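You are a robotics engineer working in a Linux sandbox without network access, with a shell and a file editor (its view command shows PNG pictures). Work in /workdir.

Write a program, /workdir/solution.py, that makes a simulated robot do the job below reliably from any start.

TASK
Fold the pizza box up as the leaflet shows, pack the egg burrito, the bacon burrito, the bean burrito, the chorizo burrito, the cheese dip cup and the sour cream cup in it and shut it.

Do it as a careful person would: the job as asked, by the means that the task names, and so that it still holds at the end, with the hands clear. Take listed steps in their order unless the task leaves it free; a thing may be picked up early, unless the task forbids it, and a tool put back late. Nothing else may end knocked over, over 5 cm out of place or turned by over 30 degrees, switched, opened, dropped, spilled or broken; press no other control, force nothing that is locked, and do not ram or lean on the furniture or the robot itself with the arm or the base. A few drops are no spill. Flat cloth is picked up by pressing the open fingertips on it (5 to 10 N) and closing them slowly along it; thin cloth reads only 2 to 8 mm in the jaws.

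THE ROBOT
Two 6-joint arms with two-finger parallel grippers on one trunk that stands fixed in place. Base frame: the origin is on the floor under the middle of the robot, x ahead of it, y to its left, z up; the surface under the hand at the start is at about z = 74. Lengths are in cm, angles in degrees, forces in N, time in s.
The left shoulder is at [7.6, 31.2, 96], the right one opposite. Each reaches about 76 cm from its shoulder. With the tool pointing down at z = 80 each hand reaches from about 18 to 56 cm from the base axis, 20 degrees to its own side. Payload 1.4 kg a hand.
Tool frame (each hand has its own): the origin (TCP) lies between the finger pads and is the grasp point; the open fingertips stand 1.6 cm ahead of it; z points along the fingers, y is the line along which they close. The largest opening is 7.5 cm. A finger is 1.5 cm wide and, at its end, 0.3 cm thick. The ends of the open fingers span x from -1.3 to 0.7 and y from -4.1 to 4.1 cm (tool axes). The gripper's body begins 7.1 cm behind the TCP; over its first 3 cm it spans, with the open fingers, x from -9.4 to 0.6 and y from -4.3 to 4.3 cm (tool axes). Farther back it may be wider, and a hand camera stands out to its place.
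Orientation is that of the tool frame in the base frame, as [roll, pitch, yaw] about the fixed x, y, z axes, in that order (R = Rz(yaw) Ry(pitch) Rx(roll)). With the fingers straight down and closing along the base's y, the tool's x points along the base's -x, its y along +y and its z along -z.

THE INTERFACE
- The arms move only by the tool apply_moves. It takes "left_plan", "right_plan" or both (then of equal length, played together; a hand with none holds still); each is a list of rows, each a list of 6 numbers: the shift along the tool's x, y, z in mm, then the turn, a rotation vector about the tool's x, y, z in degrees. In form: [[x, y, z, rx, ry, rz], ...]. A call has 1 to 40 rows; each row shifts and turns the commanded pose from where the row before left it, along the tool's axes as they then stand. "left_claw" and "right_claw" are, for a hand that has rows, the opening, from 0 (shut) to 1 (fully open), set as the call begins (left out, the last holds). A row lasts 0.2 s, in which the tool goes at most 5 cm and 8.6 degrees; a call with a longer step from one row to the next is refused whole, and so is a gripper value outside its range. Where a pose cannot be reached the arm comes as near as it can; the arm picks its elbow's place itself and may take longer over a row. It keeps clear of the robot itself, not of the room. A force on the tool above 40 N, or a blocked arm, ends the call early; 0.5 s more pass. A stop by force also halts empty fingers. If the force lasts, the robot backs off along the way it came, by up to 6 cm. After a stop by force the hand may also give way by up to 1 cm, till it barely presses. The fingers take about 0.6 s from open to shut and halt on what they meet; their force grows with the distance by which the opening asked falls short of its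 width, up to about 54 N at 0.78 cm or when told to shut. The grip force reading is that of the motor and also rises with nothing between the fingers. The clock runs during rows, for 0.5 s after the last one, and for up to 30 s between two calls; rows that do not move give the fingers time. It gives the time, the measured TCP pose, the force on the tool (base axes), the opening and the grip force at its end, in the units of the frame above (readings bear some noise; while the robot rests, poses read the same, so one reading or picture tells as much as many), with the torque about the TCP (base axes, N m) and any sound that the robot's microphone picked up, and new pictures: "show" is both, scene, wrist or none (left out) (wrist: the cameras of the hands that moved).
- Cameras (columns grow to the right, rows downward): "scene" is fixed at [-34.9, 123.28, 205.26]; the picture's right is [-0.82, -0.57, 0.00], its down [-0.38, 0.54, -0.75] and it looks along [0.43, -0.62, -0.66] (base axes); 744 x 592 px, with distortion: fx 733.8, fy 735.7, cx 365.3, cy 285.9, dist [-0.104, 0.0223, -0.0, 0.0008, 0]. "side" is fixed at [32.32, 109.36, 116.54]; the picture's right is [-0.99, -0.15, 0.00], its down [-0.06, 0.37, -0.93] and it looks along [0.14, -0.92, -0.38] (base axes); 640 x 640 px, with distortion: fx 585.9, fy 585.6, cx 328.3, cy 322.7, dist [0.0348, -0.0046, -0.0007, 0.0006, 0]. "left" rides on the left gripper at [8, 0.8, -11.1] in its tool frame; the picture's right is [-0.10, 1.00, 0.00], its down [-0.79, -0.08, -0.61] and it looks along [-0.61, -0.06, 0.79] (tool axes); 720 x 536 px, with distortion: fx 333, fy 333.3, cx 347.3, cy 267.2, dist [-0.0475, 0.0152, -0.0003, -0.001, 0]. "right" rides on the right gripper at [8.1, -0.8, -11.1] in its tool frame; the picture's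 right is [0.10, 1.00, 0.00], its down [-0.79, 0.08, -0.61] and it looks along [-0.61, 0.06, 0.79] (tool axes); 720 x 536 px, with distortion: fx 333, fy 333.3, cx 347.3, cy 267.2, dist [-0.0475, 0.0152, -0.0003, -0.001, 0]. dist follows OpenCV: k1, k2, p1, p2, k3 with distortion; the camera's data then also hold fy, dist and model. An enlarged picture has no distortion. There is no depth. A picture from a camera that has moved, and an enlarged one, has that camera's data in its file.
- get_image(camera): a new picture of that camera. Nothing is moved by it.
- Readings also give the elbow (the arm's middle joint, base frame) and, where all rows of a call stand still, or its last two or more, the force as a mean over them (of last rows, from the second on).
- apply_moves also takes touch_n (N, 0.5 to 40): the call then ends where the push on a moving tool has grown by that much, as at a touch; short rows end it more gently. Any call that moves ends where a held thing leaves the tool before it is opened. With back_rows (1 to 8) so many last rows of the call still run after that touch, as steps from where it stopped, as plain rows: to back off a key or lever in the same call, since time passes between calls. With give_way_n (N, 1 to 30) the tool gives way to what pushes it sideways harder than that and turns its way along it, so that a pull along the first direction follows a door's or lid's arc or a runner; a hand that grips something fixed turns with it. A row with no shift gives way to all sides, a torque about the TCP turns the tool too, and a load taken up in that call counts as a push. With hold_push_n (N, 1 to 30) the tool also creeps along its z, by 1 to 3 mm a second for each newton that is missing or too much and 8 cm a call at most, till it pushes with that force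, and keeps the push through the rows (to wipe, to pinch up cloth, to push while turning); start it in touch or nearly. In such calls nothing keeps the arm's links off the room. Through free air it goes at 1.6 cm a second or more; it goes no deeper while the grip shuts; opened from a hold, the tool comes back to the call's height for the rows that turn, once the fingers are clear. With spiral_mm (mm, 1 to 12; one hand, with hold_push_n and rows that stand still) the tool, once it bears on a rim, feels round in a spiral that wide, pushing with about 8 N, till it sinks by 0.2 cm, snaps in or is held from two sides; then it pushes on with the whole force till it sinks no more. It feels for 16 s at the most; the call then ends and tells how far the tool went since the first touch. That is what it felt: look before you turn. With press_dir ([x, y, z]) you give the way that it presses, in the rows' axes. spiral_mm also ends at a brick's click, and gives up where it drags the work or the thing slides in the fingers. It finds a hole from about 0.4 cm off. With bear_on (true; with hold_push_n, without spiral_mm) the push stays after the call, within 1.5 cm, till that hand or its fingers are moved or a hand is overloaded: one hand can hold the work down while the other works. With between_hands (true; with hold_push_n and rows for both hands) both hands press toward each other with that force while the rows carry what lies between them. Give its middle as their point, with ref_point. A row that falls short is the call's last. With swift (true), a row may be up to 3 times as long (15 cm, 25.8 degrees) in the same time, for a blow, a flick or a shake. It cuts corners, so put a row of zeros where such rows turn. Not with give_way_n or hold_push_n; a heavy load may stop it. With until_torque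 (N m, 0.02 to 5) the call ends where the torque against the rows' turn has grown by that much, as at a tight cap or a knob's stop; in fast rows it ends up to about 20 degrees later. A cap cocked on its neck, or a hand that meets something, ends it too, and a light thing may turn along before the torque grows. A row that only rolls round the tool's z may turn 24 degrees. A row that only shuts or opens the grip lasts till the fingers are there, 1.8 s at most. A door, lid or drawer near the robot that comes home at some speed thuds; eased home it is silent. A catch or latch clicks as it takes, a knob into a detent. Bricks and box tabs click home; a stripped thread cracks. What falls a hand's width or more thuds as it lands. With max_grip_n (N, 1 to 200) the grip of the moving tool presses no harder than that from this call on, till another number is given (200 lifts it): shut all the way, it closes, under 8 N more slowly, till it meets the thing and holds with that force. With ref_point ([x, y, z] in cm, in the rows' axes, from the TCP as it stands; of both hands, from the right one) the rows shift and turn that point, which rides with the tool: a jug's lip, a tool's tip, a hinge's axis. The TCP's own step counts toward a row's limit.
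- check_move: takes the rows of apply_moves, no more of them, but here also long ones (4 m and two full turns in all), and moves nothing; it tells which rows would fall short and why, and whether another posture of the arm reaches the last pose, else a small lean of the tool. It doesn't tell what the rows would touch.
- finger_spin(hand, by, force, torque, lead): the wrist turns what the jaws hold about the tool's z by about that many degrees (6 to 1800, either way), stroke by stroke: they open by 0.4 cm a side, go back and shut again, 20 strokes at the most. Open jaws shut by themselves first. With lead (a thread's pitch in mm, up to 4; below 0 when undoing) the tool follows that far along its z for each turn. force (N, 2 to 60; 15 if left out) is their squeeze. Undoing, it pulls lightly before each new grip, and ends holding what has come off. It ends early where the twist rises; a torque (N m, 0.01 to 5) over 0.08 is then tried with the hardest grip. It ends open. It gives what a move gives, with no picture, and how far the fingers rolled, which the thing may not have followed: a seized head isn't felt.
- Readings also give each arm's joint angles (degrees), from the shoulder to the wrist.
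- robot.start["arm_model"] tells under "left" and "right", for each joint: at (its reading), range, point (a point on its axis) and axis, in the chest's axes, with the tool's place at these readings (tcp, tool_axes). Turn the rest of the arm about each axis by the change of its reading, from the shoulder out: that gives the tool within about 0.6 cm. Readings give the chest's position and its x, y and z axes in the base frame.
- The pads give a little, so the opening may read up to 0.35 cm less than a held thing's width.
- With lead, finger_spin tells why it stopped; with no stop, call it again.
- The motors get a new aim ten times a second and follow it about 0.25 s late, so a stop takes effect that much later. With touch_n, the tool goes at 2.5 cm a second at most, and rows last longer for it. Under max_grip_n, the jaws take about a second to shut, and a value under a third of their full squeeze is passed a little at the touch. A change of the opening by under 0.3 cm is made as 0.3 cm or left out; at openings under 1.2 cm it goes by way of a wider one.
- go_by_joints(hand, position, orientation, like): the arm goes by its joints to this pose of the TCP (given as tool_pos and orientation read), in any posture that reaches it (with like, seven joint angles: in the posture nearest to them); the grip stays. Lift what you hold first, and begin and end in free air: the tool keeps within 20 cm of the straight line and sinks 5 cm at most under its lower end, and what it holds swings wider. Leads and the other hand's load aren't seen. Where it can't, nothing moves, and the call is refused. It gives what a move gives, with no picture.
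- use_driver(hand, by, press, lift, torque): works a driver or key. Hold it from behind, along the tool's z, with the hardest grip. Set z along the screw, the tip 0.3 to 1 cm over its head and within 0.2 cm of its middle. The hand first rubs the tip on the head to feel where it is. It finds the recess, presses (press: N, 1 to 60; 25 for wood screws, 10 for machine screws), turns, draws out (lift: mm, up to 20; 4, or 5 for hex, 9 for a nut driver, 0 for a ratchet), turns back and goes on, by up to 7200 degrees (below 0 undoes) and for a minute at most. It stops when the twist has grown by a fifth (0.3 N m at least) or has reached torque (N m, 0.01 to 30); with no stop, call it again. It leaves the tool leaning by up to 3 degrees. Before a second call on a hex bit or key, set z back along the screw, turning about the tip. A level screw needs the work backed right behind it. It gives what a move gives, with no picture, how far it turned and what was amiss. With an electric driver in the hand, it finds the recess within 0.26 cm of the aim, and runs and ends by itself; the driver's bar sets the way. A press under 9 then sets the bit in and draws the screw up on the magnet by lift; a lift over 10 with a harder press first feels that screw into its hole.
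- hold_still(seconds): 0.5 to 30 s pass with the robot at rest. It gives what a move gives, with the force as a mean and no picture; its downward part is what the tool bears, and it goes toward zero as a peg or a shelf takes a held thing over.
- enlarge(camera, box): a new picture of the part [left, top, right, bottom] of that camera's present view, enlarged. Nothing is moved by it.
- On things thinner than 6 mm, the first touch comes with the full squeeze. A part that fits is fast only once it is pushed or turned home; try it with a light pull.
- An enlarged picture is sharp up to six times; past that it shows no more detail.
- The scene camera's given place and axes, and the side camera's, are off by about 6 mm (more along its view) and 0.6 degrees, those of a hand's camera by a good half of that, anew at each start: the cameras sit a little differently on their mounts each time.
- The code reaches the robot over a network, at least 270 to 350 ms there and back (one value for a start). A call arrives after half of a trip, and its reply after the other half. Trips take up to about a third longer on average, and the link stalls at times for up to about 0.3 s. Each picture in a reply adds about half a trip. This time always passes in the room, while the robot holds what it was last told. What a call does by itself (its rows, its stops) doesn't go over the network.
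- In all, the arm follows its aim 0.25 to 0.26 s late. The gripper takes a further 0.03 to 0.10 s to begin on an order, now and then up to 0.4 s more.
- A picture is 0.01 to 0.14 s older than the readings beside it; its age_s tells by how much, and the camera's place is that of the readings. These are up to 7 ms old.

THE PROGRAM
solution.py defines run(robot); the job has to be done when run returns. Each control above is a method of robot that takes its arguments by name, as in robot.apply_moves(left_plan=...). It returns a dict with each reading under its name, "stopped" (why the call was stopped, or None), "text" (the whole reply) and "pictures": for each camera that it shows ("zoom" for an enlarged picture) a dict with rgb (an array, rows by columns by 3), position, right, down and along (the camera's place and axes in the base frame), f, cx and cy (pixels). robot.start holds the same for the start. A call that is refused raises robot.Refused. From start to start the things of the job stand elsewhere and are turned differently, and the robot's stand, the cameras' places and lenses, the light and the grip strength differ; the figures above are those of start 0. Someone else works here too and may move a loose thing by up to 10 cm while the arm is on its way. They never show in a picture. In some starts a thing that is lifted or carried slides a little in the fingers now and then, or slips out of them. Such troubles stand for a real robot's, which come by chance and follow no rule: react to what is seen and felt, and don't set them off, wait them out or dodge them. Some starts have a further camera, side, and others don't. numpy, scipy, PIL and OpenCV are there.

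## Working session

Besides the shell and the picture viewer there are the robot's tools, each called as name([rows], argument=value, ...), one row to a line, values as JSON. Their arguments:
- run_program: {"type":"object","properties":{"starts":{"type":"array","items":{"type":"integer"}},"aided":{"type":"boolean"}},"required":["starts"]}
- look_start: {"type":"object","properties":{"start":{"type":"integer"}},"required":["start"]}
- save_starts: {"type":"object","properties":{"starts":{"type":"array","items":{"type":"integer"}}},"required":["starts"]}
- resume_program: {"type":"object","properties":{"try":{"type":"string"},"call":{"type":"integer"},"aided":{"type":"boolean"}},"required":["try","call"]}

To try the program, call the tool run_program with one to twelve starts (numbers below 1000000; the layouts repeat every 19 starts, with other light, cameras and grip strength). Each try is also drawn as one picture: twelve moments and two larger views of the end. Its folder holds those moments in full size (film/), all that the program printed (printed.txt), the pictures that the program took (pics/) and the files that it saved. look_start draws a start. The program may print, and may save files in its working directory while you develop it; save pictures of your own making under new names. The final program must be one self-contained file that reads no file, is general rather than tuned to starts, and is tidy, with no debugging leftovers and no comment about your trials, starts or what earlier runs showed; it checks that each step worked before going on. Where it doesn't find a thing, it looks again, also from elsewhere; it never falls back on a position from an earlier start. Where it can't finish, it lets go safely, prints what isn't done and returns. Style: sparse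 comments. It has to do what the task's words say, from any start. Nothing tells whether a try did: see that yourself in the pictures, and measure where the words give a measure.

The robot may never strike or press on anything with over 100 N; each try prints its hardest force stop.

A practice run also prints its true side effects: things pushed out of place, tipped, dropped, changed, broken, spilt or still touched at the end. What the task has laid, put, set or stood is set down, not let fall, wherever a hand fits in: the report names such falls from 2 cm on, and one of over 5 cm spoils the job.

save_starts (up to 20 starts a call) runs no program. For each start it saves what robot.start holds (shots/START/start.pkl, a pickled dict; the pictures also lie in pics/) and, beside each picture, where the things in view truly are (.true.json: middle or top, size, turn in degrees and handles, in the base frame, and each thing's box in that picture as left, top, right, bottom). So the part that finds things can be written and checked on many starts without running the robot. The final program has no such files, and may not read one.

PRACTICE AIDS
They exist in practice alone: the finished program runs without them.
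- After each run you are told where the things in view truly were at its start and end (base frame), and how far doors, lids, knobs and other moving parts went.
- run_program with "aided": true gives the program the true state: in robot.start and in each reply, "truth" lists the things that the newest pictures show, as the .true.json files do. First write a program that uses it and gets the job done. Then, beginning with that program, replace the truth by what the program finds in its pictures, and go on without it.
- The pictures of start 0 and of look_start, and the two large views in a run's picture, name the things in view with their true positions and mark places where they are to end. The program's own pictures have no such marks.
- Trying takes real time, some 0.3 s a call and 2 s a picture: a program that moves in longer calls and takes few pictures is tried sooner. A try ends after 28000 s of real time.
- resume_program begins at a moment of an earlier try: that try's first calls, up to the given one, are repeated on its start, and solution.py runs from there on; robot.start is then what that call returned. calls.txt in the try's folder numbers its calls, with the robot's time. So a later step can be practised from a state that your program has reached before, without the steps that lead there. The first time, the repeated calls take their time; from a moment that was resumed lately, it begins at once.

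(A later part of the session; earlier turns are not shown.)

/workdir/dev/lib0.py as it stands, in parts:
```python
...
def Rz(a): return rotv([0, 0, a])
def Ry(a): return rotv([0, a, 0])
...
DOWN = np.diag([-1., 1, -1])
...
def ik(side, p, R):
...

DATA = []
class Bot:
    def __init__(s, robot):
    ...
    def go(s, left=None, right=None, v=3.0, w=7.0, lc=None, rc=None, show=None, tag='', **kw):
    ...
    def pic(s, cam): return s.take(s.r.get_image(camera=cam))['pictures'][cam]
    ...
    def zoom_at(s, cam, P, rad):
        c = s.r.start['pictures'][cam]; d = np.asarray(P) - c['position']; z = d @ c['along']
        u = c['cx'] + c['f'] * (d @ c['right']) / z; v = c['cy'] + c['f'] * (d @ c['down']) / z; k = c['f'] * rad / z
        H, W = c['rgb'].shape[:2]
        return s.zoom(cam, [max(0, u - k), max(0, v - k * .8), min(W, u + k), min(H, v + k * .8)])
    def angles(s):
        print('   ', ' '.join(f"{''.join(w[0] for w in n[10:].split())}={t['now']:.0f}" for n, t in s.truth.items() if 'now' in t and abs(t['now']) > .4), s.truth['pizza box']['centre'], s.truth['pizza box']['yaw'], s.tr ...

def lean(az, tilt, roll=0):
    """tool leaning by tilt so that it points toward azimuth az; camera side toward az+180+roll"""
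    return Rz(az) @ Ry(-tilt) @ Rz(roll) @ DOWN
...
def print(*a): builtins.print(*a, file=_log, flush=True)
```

View /tmp/a.png

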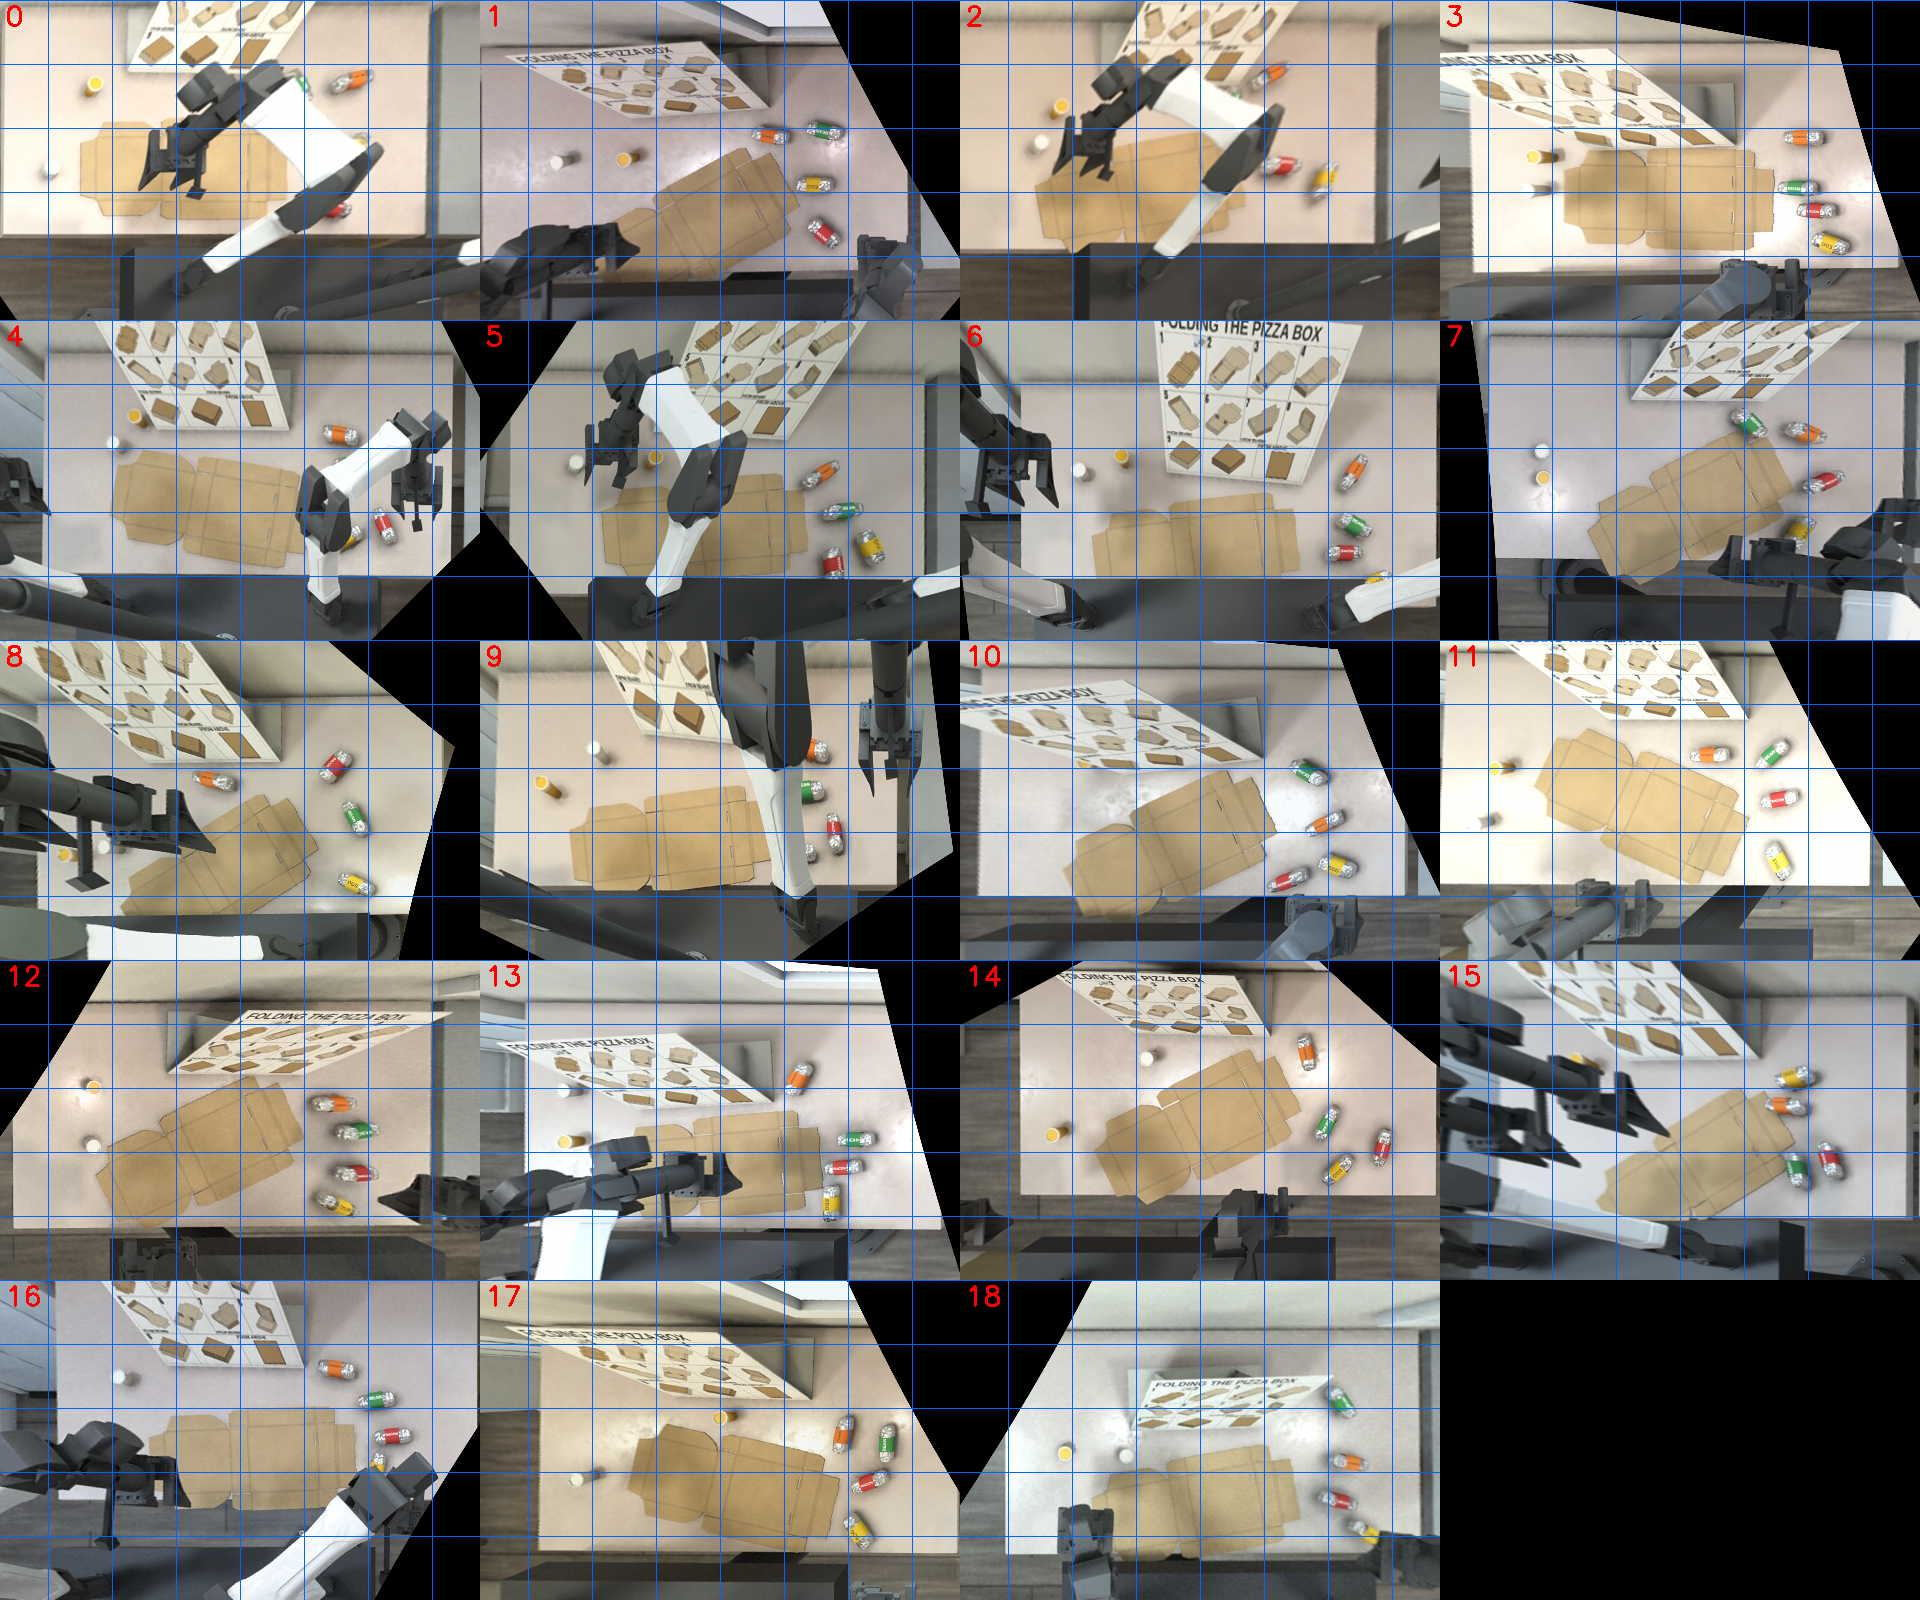

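```bash
cd /workdir; python3 - <<'EOF'
s=open('dev/lib0.py').read()
s=s.replace("DATA = []\n",'''
KJ = np.array([80, 80, 80, 10, 10, 10.])
def fk(side, q):
    sg = 1 if side == 'left' else -1
    R = Rz(-sg * q[0]); p = np.array([6, 30. * sg, 96]) + R @ [2, 0, 0]
    J = [(np.array([6, 30. * sg, 96]), np.array([0, 0, -sg])), (p, R[:, 1])]
    R = R @ Ry(q[1]); p = p + R @ [0, 0, 26.4]; J.append((p, R[:, 1]))
    R = R @ Ry(q[2] - 90); p = p + R @ [24.5, 0, 6]; J.append((p, R[:, 1]))
    R = R @ Ry(q[3]); p = p + R @ [7.4, 0, 0]; J.append((p, sg * R[:, 2]))
    R = R @ Rz(sg * (q[4] - 90)) @ np.array([[0, 0, 1.], [0, 1, 0], [-1, 0, 0]]); J.append((p, -sg * R[:, 2]))
    R = R @ Rz(-sg * q[5])
    return p + R @ [4.4, 0, 16.63], R, J
def loaded(side, p, R, F, at=None):
    """the command under which the tool stays at p, R while it pushes with F at the point at"""
    q, _ = ik(side, p, R); J = fk(side, q)[2]; at = p if at is None else at
    tau = np.array([np.dot(np.cross(a, (at - o) / 100), F) for o, a in J])
    return fk(side, q + np.degrees(tau / KJ))[:2]
def tip(side, P, R, F=(0, 0, 0), n=None, off=(0, 0, 1.6)):
    P = np.asarray(P, float)
    w = loaded(side, P - R @ np.asarray(off, float), R, np.asarray(F, float), P)
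    return (*w, n) if n else w
DATA = []
''')
s=s.replace("""    def angles(s):""","""    def box(s):
        t = s.truth['pizza box']; c = np.array([*t['centre'][:2], 74.0]); R = Rz(t['yaw'])
        return (lambda u, v, z=0: c + R @ [u, v, z]), R
    def angles(s):""")
open('dev/lib0.py','w').write(s)
EOF
cd dev; python3 -c "
from lib0 import *
for h in ('left','right'):
  q=np.array([20,40,100,30,110,-40.]); p,R,J=fk(h,q); builtins.print(ik(h,p,R)[0])
  for i in range(6):
    d=q.copy(); d[i]+=.01; assert np.allclose((fk(h,d)[0]-p)/np.radians(.01),np.cross(J[i][1],p-J[i][0]),atol=.02),(h,i)
"; cd ..
cat > /workdir/solution.py <<'EOF'
import sys; sys.path.insert(0,'/workdir/dev')
from lib0 import *
def run(robot):
    b=Bot(robot); b.pic('left'); W,B=b.box()
    Rr=lean(40,30); Rl=Rz(-90)@DOWN
    b.go(left=[tip('left',W(-17,7,10),Rl)],right=[tip('right',W(-2,-25,14),Rr)],lc=0,rc=0)
    b.go(left=[tip('left',W(-17,7,1),Rl)],right=[tip('right',W(0,-8,8),Rr),tip('right',W(0,-8,1.2),Rr)])
    b.go(right=[tip('right',W(0,-8,.3),Rr,n=5),tip('right',W(0,-8,.3),Rr,(0,0,-22),n=10)])
    for a,r,dz,F in ((25,6,-1.6,3),(45,6,-1.6,6),(65,5.8,-1.6,6),(90,5.6,-1.2,6),(110,4.6,0,6),(130,4.6,0,7),(150,4.6,0,8),(165,4.6,0,9)):
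        c,s=np.cos(np.radians(a)),np.sin(np.radians(a))
        n=np.array([s,0,c]) if a>70 else np.array([.95,0,.3])
        b.go(left=[tip('left',W(-10.15-r*c,7,.15+r*s+dz)-(n*.4 if a>90 else 0),Rl,n*F,n=4)])
        b.zoom_at('side',W(-9,0,2),9); b.angles()
    b.go(left=[tip('left',W(-10,7,7),Rl,n=6),tip('left',W(-14,7,9),Rl,n=3)])
    b.zoom_at('side',W(-9,0,2),9); b.angles()
EOF
```

```text
[ 20.  40. 100.  30. 110. -40.]
[ 20.  40. 100.  30. 110. -40.]
```

resume_program(try="013_start0", call=30, aided=true)

```text
start 0: the program crashed; ended at 85 s after 5 calls; force stops 0; side effects: order box is still touched; picture: runs/014_start0/film.png
truly, at the start (base frame, cm): pizza box middle [45.6, 11.3, 74.1], turned 0.0 degrees; egg burrito middle [49.9, -29.0, 75.8], turned -33.0 degrees; pizza box inside top [45.6, 11.4, 74.3], turned 0.0 degrees; bacon burrito middle [32.6, -22.5, 75.8], turned 73.0 degrees; bean burrito middle [68.9, -12.2, 75.8], turned -152.0 degrees; chorizo burrito middle [71.0, -28.6, 75.8], turned 102.0 degrees; cheese dip cup middle [69.0, 49.9, 75.7], turned 141.0 degrees; sour cream cup middle [44.1, 62.6, 75.7], turned -166.0 degrees; pizza box left lid wing middle [33.6, 37.9, 74.1], turned to 0.0 degrees (shut 90.0, open 0.0); pizza box lid flap middle [45.4, 50.1, 74.1], turned to 0.0 degrees (shut 90.0, open 0.0); pizza box lid middle [45.5, 37.6, 74.1], turned to 0.0 degrees (shut 90.0, open 0.0); pizza box left back ear middle [32.6, 24.5, 74.1], turned to 0.0 degrees (shut 90.0, open 0.0); pizza box back wall middle [45.5, 24.7, 74.1], turned to -0.0 degrees (shut 90.0, open 0.0); pizza box right lid wing middle [57.4, 38.0, 74.1], turned to 0.0 degrees (shut 90.0, open 0.0)
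truly, at the end (base frame, cm): pizza box middle [49.6, 11.6, 74.1], turned 3.0 degrees; egg burrito middle [49.9, -29.0, 75.8], turned -33.0 degrees; pizza box inside top [49.5, 11.8, 74.3], turned 3.0 degrees; bacon burrito middle [32.6, -22.5, 75.8], turned 73.0 degrees; bean burrito middle [68.9, -12.2, 75.8], turned -152.0 degrees; chorizo burrito middle [71.0, -28.6, 75.8], turned 102.0 degrees; cheese dip cup middle [69.0, 49.9, 75.7], turned 141.0 degrees; sour cream cup middle [44.1, 62.6, 75.7], turned -166.0 degrees; pizza box front wall middle [50.2, -1.8, 74.2], turned to 0.0 degrees (shut 90.0, open 0.0); pizza box left side middle [36.9, 11.0, 75.3], turned to 24.9 degrees (shut 90.0, open 0.0); pizza box left back ear middle [36.3, 24.3, 75.3], turned to 0.1 degrees (shut 90.0, open 0.0); pizza box wall top middle [50.3, -4.9, 74.2], turned to -0.0 degrees (shut 90.0, open 0.0); pizza box inner wall middle [50.5, -7.9, 74.2], turned to -0.0 degrees (shut 90.0, open 0.0); pizza box left front ear middle [37.5, -2.2, 75.3], turned to 0.0 degrees (shut 90.0, open 0.0); pizza box right front ear middle [63.0, -1.0, 74.2], turned to 0.0 degrees (shut 90.0, open 0.0); pizza box back wall middle [48.9, 25.0, 74.1], turned to 0.0 degrees (shut 90.0, open 0.0)
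truly, parts that move: pizza box left lid wing turns from 90 (shut) to 0 (open) degrees: 0 at the start, 0 to 0 on the way, 0 at the end; pizza box lid flap turns from 90 (shut) to 0 (open) degrees: 0 at the start, 0 to 0 on the way, 0 at the end; pizza box lid turns from 90 (shut) to 0 (open) degrees: 0 at the start, 0 to 0 on the way, 0 at the end; pizza box left back ear turns from 90 (shut) to 0 (open) degrees: 0 at the start, 0 to 0.1 on the way, 0.1 at the end; pizza box back wall turns from 90 (shut) to 0 (open) degrees: -0 at the start, -0 to 0.1 on the way, 0 at the end; pizza box right lid wing turns from 90 (shut) to 0 (open) degrees: 0 at the start, 0 to 0 on the way, 0 at the end; pizza box left side turns from 90 (shut) to 0 (open) degrees: 0 at the start, 0 to 53.7 on the way, 24.9 at the end; pizza box left front ear turns from 90 (shut) to 0 (open) degrees: -0 at the start, -0 to -0 on the way, 0 at the end
Traceback (most recent call last):
  File "solution.py", line 13, in run
    b.zoom_at('side',W(-9,0,2),9); b.angles()
    ~~~~~~~~~^^^^^^^^^^^^^^^^^^^^
  File "/workdir/dev/lib0.py", line 120, in zoom_at
    c = s.r.start['pictures'][cam]; d = np.asarray(P) - c['position']; z = d @ c['along']
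        ~~~~~~~~~~~~~~~~~~~~~^^^^^
KeyError: 'side'
```

```bash
cd /workdir; ls; cat dev/lib0.py; cat solution.py; cat runs/014_start0/log.txt | tail -30
```

```text
dev
pics
runs
shots
solution.py
start0
import numpy as np, pickle, math
from scipy.spatial.transform import Rotation as Rot

def rotv(v): return Rot.from_rotvec(np.radians(np.asarray(v, float))).as_matrix()
def Rz(a): return rotv([0, 0, a])
def Ry(a): return rotv([0, a, 0])
def Rx(a): return rotv([a, 0, 0])
def unit(v):
    v = np.asarray(v, float); return v / np.linalg.norm(v)
def frame(z, y=None, x=None):
    z = unit(z)
    if y is not None:
        x = unit(np.cross(y, z))
    else:
        x = unit(np.asarray(x, float) - z * np.dot(x, z))
    return np.column_stack([x, np.cross(z, x), z])
DOWN = np.diag([-1., 1, -1])
LO = np.array([-148, -88, 2, -88, 2, -118.]); HI = np.array([173, 118, 175, 88, 178, 118.])
def ik(side, p, R):
    sg = 1 if side == 'left' else -1
    w = np.asarray(p) - 4.4 * R[:, 0] - 16.63 * R[:, 2]
    d = w[:2] - [6, 30 * sg]
    az = math.atan2(d[1], d[0])
    Rl = Rz(-math.degrees(az)) @ R
    z = Rl[:, 2]
    yaw = math.asin(np.clip(z[1], -1, 1))
    pitch = math.atan2(-z[2], z[0])
    R0 = Ry(math.degrees(pitch)) @ Rz(math.degrees(yaw)) @ np.array([[0, 0, 1.], [0, 1, 0], [-1, 0, 0]])
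    E = R0.T @ Rl
    roll = math.atan2(E[1, 0], E[0, 0])
    r = np.hypot(*d) - 2 - 7.4 * math.cos(pitch); h = w[2] - 96 + 7.4 * math.sin(pitch)
    L1, L2 = 26.4, math.hypot(24.5, 6); D = math.hypot(r, h)
    slack = L1 + L2 - D
    c = np.clip((L1 ** 2 + D ** 2 - L2 ** 2) / (2 * L1 * D), -1, 1)
    a1 = math.atan2(h, r) + math.acos(c)
    e = np.array([L1 * math.cos(a1), L1 * math.sin(a1)])
    a2 = math.atan2(h - e[1], r - e[0]) - math.atan2(6, 24.5)
    q2 = 90 - math.degrees(a1); q4 = 90 - math.degrees(a2) - q2
    q5 = math.degrees(pitch) + math.degrees(a2)
    q = np.array([-sg * math.degrees(az), q2, q4, q5, 90 + sg * math.degrees(yaw), -sg * math.degrees(roll)])
    return q, min(slack * 4, (q - LO).min(), (HI - q).min())


KJ = np.array([80, 80, 80, 10, 10, 10.])
def fk(side, q):
    sg = 1 if side == 'left' else -1
    R = Rz(-sg * q[0]); p = np.array([6, 30. * sg, 96]) + R @ [2, 0, 0]
    J = [(np.array([6, 30. * sg, 96]), np.array([0, 0, -sg])), (p, R[:, 1])]
    R = R @ Ry(q[1]); p = p + R @ [0, 0, 26.4]; J.append((p, R[:, 1]))
    R = R @ Ry(q[2] - 90); p = p + R @ [24.5, 0, 6]; J.append((p, R[:, 1]))
    R = R @ Ry(q[3]); p = p + R @ [7.4, 0, 0]; J.append((p, sg * R[:, 2]))
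    R = R @ Rz(sg * (q[4] - 90)) @ np.array([[0, 0, 1.], [0, 1, 0], [-1, 0, 0]]); J.append((p, -sg * R[:, 2]))
    R = R @ Rz(-sg * q[5])
    return p + R @ [4.4, 0, 16.63], R, J
def loaded(side, p, R, F, at=None):
    """the command under which the tool stays at p, R while it pushes with F at the point at"""
    q, _ = ik(side, p, R); J = fk(side, q)[2]; at = p if at is None else at
    tau = np.array([np.dot(np.cross(a, (at - o) / 100), F) for o, a in J])
    return fk(side, q + np.degrees(tau / KJ))[:2]
def tip(side, P, R, F=(0, 0, 0), n=None, off=(0, 0, 1.6)):
    P = np.asarray(P, float)
    w = loaded(side, P - R @ np.asarray(off, float), R, np.asarray(F, float), P)
    return (*w, n) if n else w
DATA = []
class Bot:
    def __init__(s, robot):
        s.r = robot; s.last = robot.start; s.cmd = {}; s.n = 0
        for h in ('left', 'right'): s.cmd[h] = s.meas(h)
        s.truth = {t['name']: t for t in robot.start.get('truth', [])}
    def meas(s, h):
        return np.array(s.last[h + '_tool_pos']), Rot.from_euler('xyz', s.last[h + '_orientation'], degrees=True).as_matrix()
    def rows(s, h, way, v, w):
        p, R = s.cmd[h]; out = []
        for (p1, R1, *k) in way:
            p1 = np.asarray(p1, float)
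            rv = Rot.from_matrix(R.T @ R1).as_rotvec()
            n = k[0] if k else max(1, math.ceil(max(np.linalg.norm(p1 - p) / v, np.degrees(np.linalg.norm(rv)) / w)))
            for i in range(1, n + 1):
                out.append((p + (p1 - p) * i / n, R @ Rot.from_rotvec(rv * i / n).as_matrix()))
            p, R = p1, R1
        return out
    def go(s, left=None, right=None, v=3.0, w=7.0, lc=None, rc=None, show=None, tag='', **kw):
        P = {h: s.rows(h, way, v, w) for h, way in (('left', left), ('right', right)) if way is not None}
        n = max(len(x) for x in P.values())
        for h in P:
            m = min((ik(h, p, R) for p, R in P[h]), key=lambda t: t[1])
            if m[1] < 1: print('   REACH', h, np.round(m[0]), round(m[1], 1))
        for h in P: P[h] += [P[h][-1]] * (n - len(P[h]))
        for i in range(0, n, 40):
            a = dict(kw)
            for h in P:
                p, R = s.cmd[h]; rows = []
                for p1, R1 in P[h][i:i + 40]:
                    rows.append([*(R.T @ (p1 - p) * 10), *np.degrees(Rot.from_matrix(R.T @ R1).as_rotvec())]); p, R = p1, R1
                a[h + '_plan'] = [[round(float(x), 4) for x in r] for r in rows]; s.cmd[h] = (p, R)
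                c = lc if h == 'left' else rc
                if c is not None: a[h + '_claw'] = c
            if show and i + 40 >= n: a['show'] = show
            s.take(s.r.apply_moves(**a))
            if 'now the measured one' in s.last['text']:
                for h in P: s.cmd[h] = s.meas(h)
            if s.last['stopped']: break
        s.report(P, tag)
        return s.last
    def take(s, r):
        s.n += 1
        if 'left_tool_pos' in r: s.last = r
        extra = [l for l in r['text'].split('\n') if not l.startswith(('left_', 'right_', 't:', 'chest', 'head', 'left joints', 'right joints', 'stops so far'))]
        if extra and 'left_tool_pos' in r: print('   TXT', extra)
        for t in r.get('truth', []) or []: s.truth[t['name']] = t
        return r
    def report(s, hs, tag):
        for h in hs:
            p, R = s.meas(h); pc, Rc = s.cmd[h]
            DATA.append((h, p, R, pc, Rc, s.last[h + '_joint angles'], s.last[h + '_contact_force'], s.last[h + '_wrist_torque'])); pickle.dump(DATA, open('data.pkl', 'wb'))
            print(f"#{s.n} {tag} {h[0]} t={s.last['t']} p={np.round(p,2)} err={np.round(p-pc,2)} rot={np.round(np.degrees(Rot.from_matrix(R@Rc.T).as_rotvec()),1)} F={s.last[h+'_contact_force']} w={s.last[h+'_gripper_width']} g={s.last[h+'_gripper_force']} T={s.last[h+'_wrist_torque']}")
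    def pic(s, cam): return s.take(s.r.get_image(camera=cam))['pictures'][cam]
    def zoom(s, cam, box): return s.take(s.r.enlarge(camera=cam, box=[int(x) for x in box]))['pictures']['zoom']
    def zoom_at(s, cam, P, rad):
        c = s.r.start['pictures'][cam]; d = np.asarray(P) - c['position']; z = d @ c['along']
        u = c['cx'] + c['f'] * (d @ c['right']) / z; v = c['cy'] + c['f'] * (d @ c['down']) / z; k = c['f'] * rad / z
        H, W = c['rgb'].shape[:2]
        return s.zoom(cam, [max(0, u - k), max(0, v - k * .8), min(W, u + k), min(H, v + k * .8)])
    def box(s):
        t = s.truth['pizza box']; c = np.array([*t['centre'][:2], 74.0]); R = Rz(t['yaw'])
        return (lambda u, v, z=0: c + R @ [u, v, z]), R
    def angles(s):
        print('   ', ' '.join(f"{''.join(w[0] for w in n[10:].split())}={t['now']:.0f}" for n, t in s.truth.items() if 'now' in t and abs(t['now']) > .4), s.truth['pizza box']['centre'], s.truth['pizza box']['yaw'], s.truth['pizza box']['tilt'])

def lean(az, tilt, roll=0):
    """tool leaning by tilt so that it points toward azimuth az; camera side toward az+180+roll"""
    return Rz(az) @ Ry(-tilt) @ Rz(roll) @ DOWN
import builtins
_log = open('log.txt', 'w')
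def print(*a): builtins.print(*a, file=_log, flush=True)
import sys; sys.path.insert(0,'/workdir/dev')
from lib0 import *
def run(robot):
    b=Bot(robot); b.pic('left'); W,B=b.box()
    Rr=lean(40,30); Rl=Rz(-90)@DOWN
    b.go(left=[tip('left',W(-17,7,10),Rl)],right=[tip('right',W(-2,-25,14),Rr)],lc=0,rc=0)
    b.go(left=[tip('left',W(-17,7,1),Rl)],right=[tip('right',W(0,-8,8),Rr),tip('right',W(0,-8,1.2),Rr)])
    b.go(right=[tip('right',W(0,-8,.3),Rr,n=5),tip('right',W(0,-8,.3),Rr,(0,0,-22),n=10)])
    for a,r,dz,F in ((25,6,-1.6,3),(45,6,-1.6,6),(65,5.8,-1.6,6),(90,5.6,-1.2,6),(110,4.6,0,6),(130,4.6,0,7),(150,4.6,0,8),(165,4.6,0,9)):
        c,s=np.cos(np.radians(a)),np.sin(np.radians(a))
        n=np.array([s,0,c]) if a>70 else np.array([.95,0,.3])
        b.go(left=[tip('left',W(-10.15-r*c,7,.15+r*s+dz)-(n*.4 if a>90 else 0),Rl,n*F,n=4)])
        b.zoom_at('side',W(-9,0,2),9); b.angles()
    b.go(left=[tip('left',W(-10,7,7),Rl,n=6),tip('left',W(-14,7,9),Rl,n=3)])
    b.zoom_at('side',W(-9,0,2),9); b.angles()
#2  l t=75.6 p=[31.3  17.93 85.95] err=[ 0.23 -0.07  0.35] rot=[-0.  -0.2 -0.2] F=[0.5, -1.4, 0.1] w=0.0 g=18.4 T=[0.01, 0.05, -0.02]
#2  r t=75.6 p=[ 46.17 -14.28  89.57] err=[-0.39 -0.31  0.18] rot=[-0.4  0.4 -0.9] F=[-3.7, -0.1, -0.3] w=0.0 g=41.7 T=[0.01, 0.12, -0.05]
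#3  l t=78.5 p=[31.79 17.63 77.61] err=[ 0.72 -0.37  1.01] rot=[-0.7 -1.3 -0.1] F=[0.0, -0.5, 0.8] w=0.0 g=18.1 T=[0.02, 0.1, 0.03]
#3  r t=78.5 p=[48.12  3.16 77.56] err=[0.15 0.07 0.97] rot=[ 0.5 -0.4  0.4] F=[-1.4, -1.0, 1.7] w=0.0 g=41.4 T=[-0.03, 0.09, 0.03]
   TXT ['stopped in row 15 (right hand): the arm was blocked (hand on something outside); the commanded pose is now the measured one']
#4  r t=82.9 p=[48.24  3.22 76.32] err=[0. 0. 0.] rot=[0. 0. 0.] F=[0.7, 0.9, 0.6] w=0.0 g=41.2 T=[0.03, -0.1, -0.01]
#5  l t=84.6 p=[34.99 16.99 78.43] err=[ 0.22 -0.43  1.19] rot=[-1.  -0.8 -0. ] F=[-2.7, 0.3, 0.4] w=0.0 g=18.8 T=[-0.06, 0.06, 0.06]
```

View /workdir/start0/pics/000_scene.png

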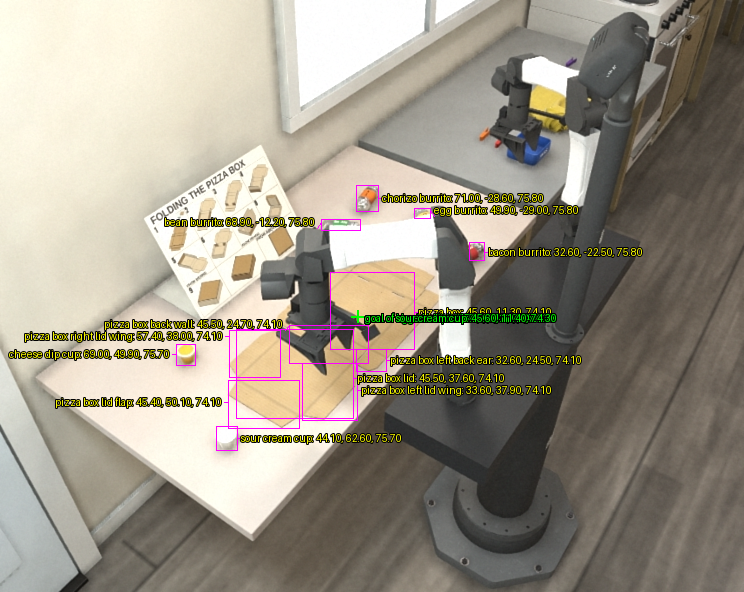

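```bash
cd /workdir; ls runs runs/013_start0 runs/014_start0; cat runs/013_start0/*.py 2>/dev/null | head -60; cat runs/013_start0/calls.txt | cut -c1-220 | head -50; cat dev/mont.py
```

```text
runs:
002_start6
003_start0
004_start0
005_start0
006_start0
007_start0
008_start0
009_start0
010_start0
011_start0
012_start0
013_start0
014_start0

runs/013_start0:
calls.txt
data.pkl
film
film.png
log.txt
pics
printed.txt
solution.py

runs/014_start0:
calls.txt
data.pkl
film
film.png
log.txt
pics
printed.txt
solution.py
import sys; sys.path.insert(0,'/workdir/dev')
from lib0 import *
def run(robot):
    b=Bot(robot)
    b.go(left=[([33,14,88],Rz(-90)@DOWN)],lc=1)
    e=b.truth['pizza box']['centre'][0]-15.7
    def RR(th): return Ry(-th)@Rz(-90)@DOWN
    def pose(xq,w,rho,dz):
        R=RR(-rho); s=-np.sign(R[0,1])
        return np.array([xq,14,74.3+dz])+R@[0,s*w/2,-1.6],R
    xq=e+7.2
    b.go(left=[pose(xq,7.5,-3,1.2)])
    b.go(left=[(*pose(xq,7.5,-3,-3.3),16)])
    b.go(left=[(*pose(xq-.3,7,-3,-3.3),2)],lc=0,max_grip_n=16)
    def roll(rs,xq,w):
        for i,r in enumerate(rs):
            b.go(left=[(*pose(xq,w,r,-3.3-r/30),2)],lc=0,max_grip_n=16+i*.3)
    roll((0,3,8,13),xq-.5,6.4)
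    xq=e+5.55
    roll((18,23,28,33,38),xq,5); b.pic('left'); b.angles()
    b.go(left=[(*pose(xq,6.5,38,-3),2),(*pose(xq,6.5,0,-1.5),7)],lc=6.5/7.5,show='wrist'); b.angles()
    b.zoom_at('side',[34,14,77],8)
    b.go(left=[(*pose(xq,4.8,2,-2.5),3)],lc=0,max_grip_n=12,show='wrist'); b.angles()
    b.go(left=[(*pose(xq,4.6,38,-3.5),8)],show='wrist'); b.angles()
    b.zoom_at('side',[34,14,77],8)
    b.go(left=[(*pose(xq,6,38,-3),2),(*pose(xq,6,0,-1.5),7)],lc=6/7.5,show='wrist'); b.angles()
    b.zoom_at('side',[34,14,77],8)
    b.go(left=[(*pose(xq,0.3,2,-2),5)],lc=0,max_grip_n=20,show='wrist'); b.angles()
    b.zoom_at('side',[34,14,77],8)
    b.go(left=[(*pose(xq,0.3,20,-2),5)],show='wrist'); b.angles()
    b.zoom_at('side',[34,14,77],8)
    b.go(left=[(*pose(xq,0.3,0,0),5)],show='wrist'); b.angles()
    b.go(left=[(*pose(xq,0.3,0,.3),3),(*pose(xq,0.3,0,10),5)],lc=.5,show='wrist'); b.angles()
    b.zoom_at('side',[34,14,77],8)
    b.take(robot.hold_still(seconds=20)); b.pic('left'); b.angles()
1 3.6 s apply_moves
2 5.2 s apply_moves
3 9.3 s apply_moves
4 15.5 s apply_moves
5 16.7 s apply_moves
6 17.9 s apply_moves
7 19.2 s apply_moves
8 21.1 s apply_moves
9 22.4 s apply_moves
10 23.6 s apply_moves
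11 24.9 s apply_moves
12 26.1 s apply_moves
13 27.4 s apply_moves
14 27.7 s get_image
15 30.6 s apply_moves
16 31.3 s enlarge
17 32.9 s apply_moves
18 35.6 s apply_moves
19 36.1 s enlarge
20 38.9 s apply_moves
21 39.4 s enlarge
22 41.5 s apply_moves
23 42.0 s enlarge
24 44.1 s apply_moves
25 44.6 s enlarge
26 46.8 s apply_moves
27 49.5 s apply_moves
28 49.9 s enlarge
29 70.9 s hold_still
30 71.4 s get_image
import sys,cv2,numpy as np,glob
# usage: mont.py run cols width names...
run=sys.argv[1]; cols=int(sys.argv[2]); W=int(sys.argv[3])
d=glob.glob(f'/workdir/runs/{run}_*')[0]
fs=[]
for n in sys.argv[4:]:
    fs+=sorted(glob.glob(f'{d}/pics/{n}*.png')) or sorted(glob.glob(f'{d}/{n}*.png')) or sorted(glob.glob(f'{d}/{n}*.jpg'))
H=int(W*0.77); ims=[]
for f in fs:
    im=cv2.imread(f); s=min(W/im.shape[1],H/im.shape[0]); im=cv2.resize(im,None,fx=s,fy=s,interpolation=cv2.INTER_AREA)
    c=np.zeros((H,W,3),np.uint8); c[:im.shape[0],:im.shape[1]]=im[:H,:W]
    cv2.putText(c,f.split('/')[-1][:-4],(4,16),0,0.55,(0,0,255),2); ims.append(c)
while len(ims)%cols: ims.append(ims[0]*0)
cv2.imwrite('/tmp/a.png',np.vstack([np.hstack(ims[i:i+cols]) for i in range(0,len(ims),cols)]))
```

```bash
cd /workdir; python - <<'E'
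s=open('dev/lib0.py').read()
s=s.replace("        c = s.r.start['pictures'][cam]; d =","        if cam not in s.cams: s.cams[cam] = s.pic(cam)\n        c = s.cams[cam]; d =")
s=s.replace("s.cmd = {}; s.n = 0","s.cmd = {}; s.n = 0; s.cams = dict(robot.start.get('pictures') or {})")
open('dev/lib0.py','w').write(s)
E
cat > solution.py <<'E'
import sys; sys.path.insert(0,'/workdir/dev')
from lib0 import *
def run(robot):
    b=Bot(robot); b.pic('left'); W,B=b.box()
    Rr=lean(40,30); Rl=Rz(-90)@DOWN
    b.go(left=[tip('left',W(-17,7,10),Rl)],right=[tip('right',W(-2,-25,14),Rr)],lc=0,rc=0)
    b.go(left=[tip('left',W(-17,7,0),Rl)],right=[tip('right',W(0,-8,8),Rr),tip('right',W(0,-8,0),Rr)])
    b.go(right=[(*b.cmd['right'],15)],hold_push_n=18,bear_on=True,press_dir=[float(x) for x in Rr.T@[0,0,-1]])
    b.zoom_at('side',W(-4,0,2),16); b.angles()
    for a,r,dz,F in ((25,6,-2.2,3),(45,6,-2.2,5),(65,5.8,-2.2,5),(90,5.6,-2,5),(110,4.6,-.6,5),(130,4.6,-.6,6),(150,4.6,-.6,7),(165,4.6,-.6,8)):
        c,s=np.cos(np.radians(a)),np.sin(np.radians(a))
        n=np.array([s,0,c]) if a>70 else np.array([.95,0,.3])
        b.go(left=[tip('left',W(-10.15-r*c,5,.15+r*s+dz)-(n*.4 if a>90 else 0),Rl,n*F,n=4)])
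        b.zoom_at('side',W(-9,0,2),9); b.angles()
    b.go(left=[tip('left',W(-10,7,7),Rl,n=6),tip('left',W(-14,7,9),Rl,n=3)])
    b.zoom_at('side',W(-9,0,2),9); b.angles()
E
```

```text
(no output)
```

resume_program(try="013_start0", call=30, aided=true)

```text
start 0: the program ran to its end; ended at 104 s after 24 calls; force stops 0; side effects: order box is still touched; picture: runs/015_start0/film.png
truly, at the start (base frame, cm): pizza box middle [45.6, 11.3, 74.1], turned 0.0 degrees; egg burrito middle [49.9, -29.0, 75.8], turned -33.0 degrees; pizza box inside top [45.6, 11.4, 74.3], turned 0.0 degrees; bacon burrito middle [32.6, -22.5, 75.8], turned 73.0 degrees; bean burrito middle [68.9, -12.2, 75.8], turned -152.0 degrees; chorizo burrito middle [71.0, -28.6, 75.8], turned 102.0 degrees; cheese dip cup middle [69.0, 49.9, 75.7], turned 141.0 degrees; sour cream cup middle [44.1, 62.6, 75.7], turned -166.0 degrees; pizza box left lid wing middle [33.6, 37.9, 74.1], turned to 0.0 degrees (shut 90.0, open 0.0); pizza box lid flap middle [45.4, 50.1, 74.1], turned to 0.0 degrees (shut 90.0, open 0.0); pizza box lid middle [45.5, 37.6, 74.1], turned to 0.0 degrees (shut 90.0, open 0.0); pizza box left back ear middle [32.6, 24.5, 74.1], turned to 0.0 degrees (shut 90.0, open 0.0); pizza box back wall middle [45.5, 24.7, 74.1], turned to -0.0 degrees (shut 90.0, open 0.0); pizza box right lid wing middle [57.4, 38.0, 74.1], turned to 0.0 degrees (shut 90.0, open 0.0)
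truly, at the end (base frame, cm): pizza box middle [52.3, 14.8, 74.1], turned 5.0 degrees; egg burrito middle [49.9, -29.0, 75.8], turned -33.0 degrees; pizza box inside top [52.3, 15.0, 74.3], turned 5.0 degrees; bacon burrito middle [32.6, -22.5, 75.8], turned 73.0 degrees; bean burrito middle [68.9, -12.2, 75.8], turned -152.0 degrees; chorizo burrito middle [71.0, -28.6, 75.8], turned 102.0 degrees; cheese dip cup middle [69.0, 49.9, 75.7], turned 141.0 degrees; sour cream cup middle [44.1, 62.6, 75.7], turned -166.0 degrees; pizza box front wall middle [53.5, 1.5, 74.2], turned to 0.0 degrees (shut 90.0, open 0.0); pizza box wall top middle [53.8, -1.6, 74.2], turned to -0.0 degrees (shut 90.0, open 0.0); pizza box inner wall middle [54.0, -4.6, 74.2], turned to -0.0 degrees (shut 90.0, open 0.0); pizza box left side middle [39.7, 13.8, 75.3], turned to 24.8 degrees (shut 90.0, open 0.0); pizza box left front ear middle [40.9, 0.5, 75.3], turned to 0.0 degrees (shut 90.0, open 0.0); pizza box left back ear middle [38.6, 27.0, 75.3], turned to 0.1 degrees (shut 90.0, open 0.0); pizza box right front ear middle [66.3, 2.7, 74.2], turned to 0.1 degrees (shut 90.0, open 0.0); pizza box right side middle [65.2, 16.0, 74.2], turned to 0.1 degrees (shut 90.0, open 0.0)
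truly, parts that move: pizza box left lid wing turns from 90 (shut) to 0 (open) degrees: 0 at the start, 0 to 0 on the way, 0 at the end; pizza box lid flap turns from 90 (shut) to 0 (open) degrees: 0 at the start, 0 to 0 on the way, 0 at the end; pizza box lid turns from 90 (shut) to 0 (open) degrees: 0 at the start, 0 to 0 on the way, 0 at the end; pizza box left back ear turns from 90 (shut) to 0 (open) degrees: 0 at the start, 0 to 0.1 on the way, 0.1 at the end; pizza box back wall turns from 90 (shut) to 0 (open) degrees: -0 at the start, -0 to -0 on the way, 0 at the end; pizza box right lid wing turns from 90 (shut) to 0 (open) degrees: 0 at the start, 0 to 0 on the way, 0 at the end; pizza box left side turns from 90 (shut) to 0 (open) degrees: 25.2 at the start, 24.8 to 25.2 on the way, 24.8 at the end; pizza box left front ear turns from 90 (shut) to 0 (open) degrees: 0 at the start, 0 to 0 on the way, 0 at the end
```

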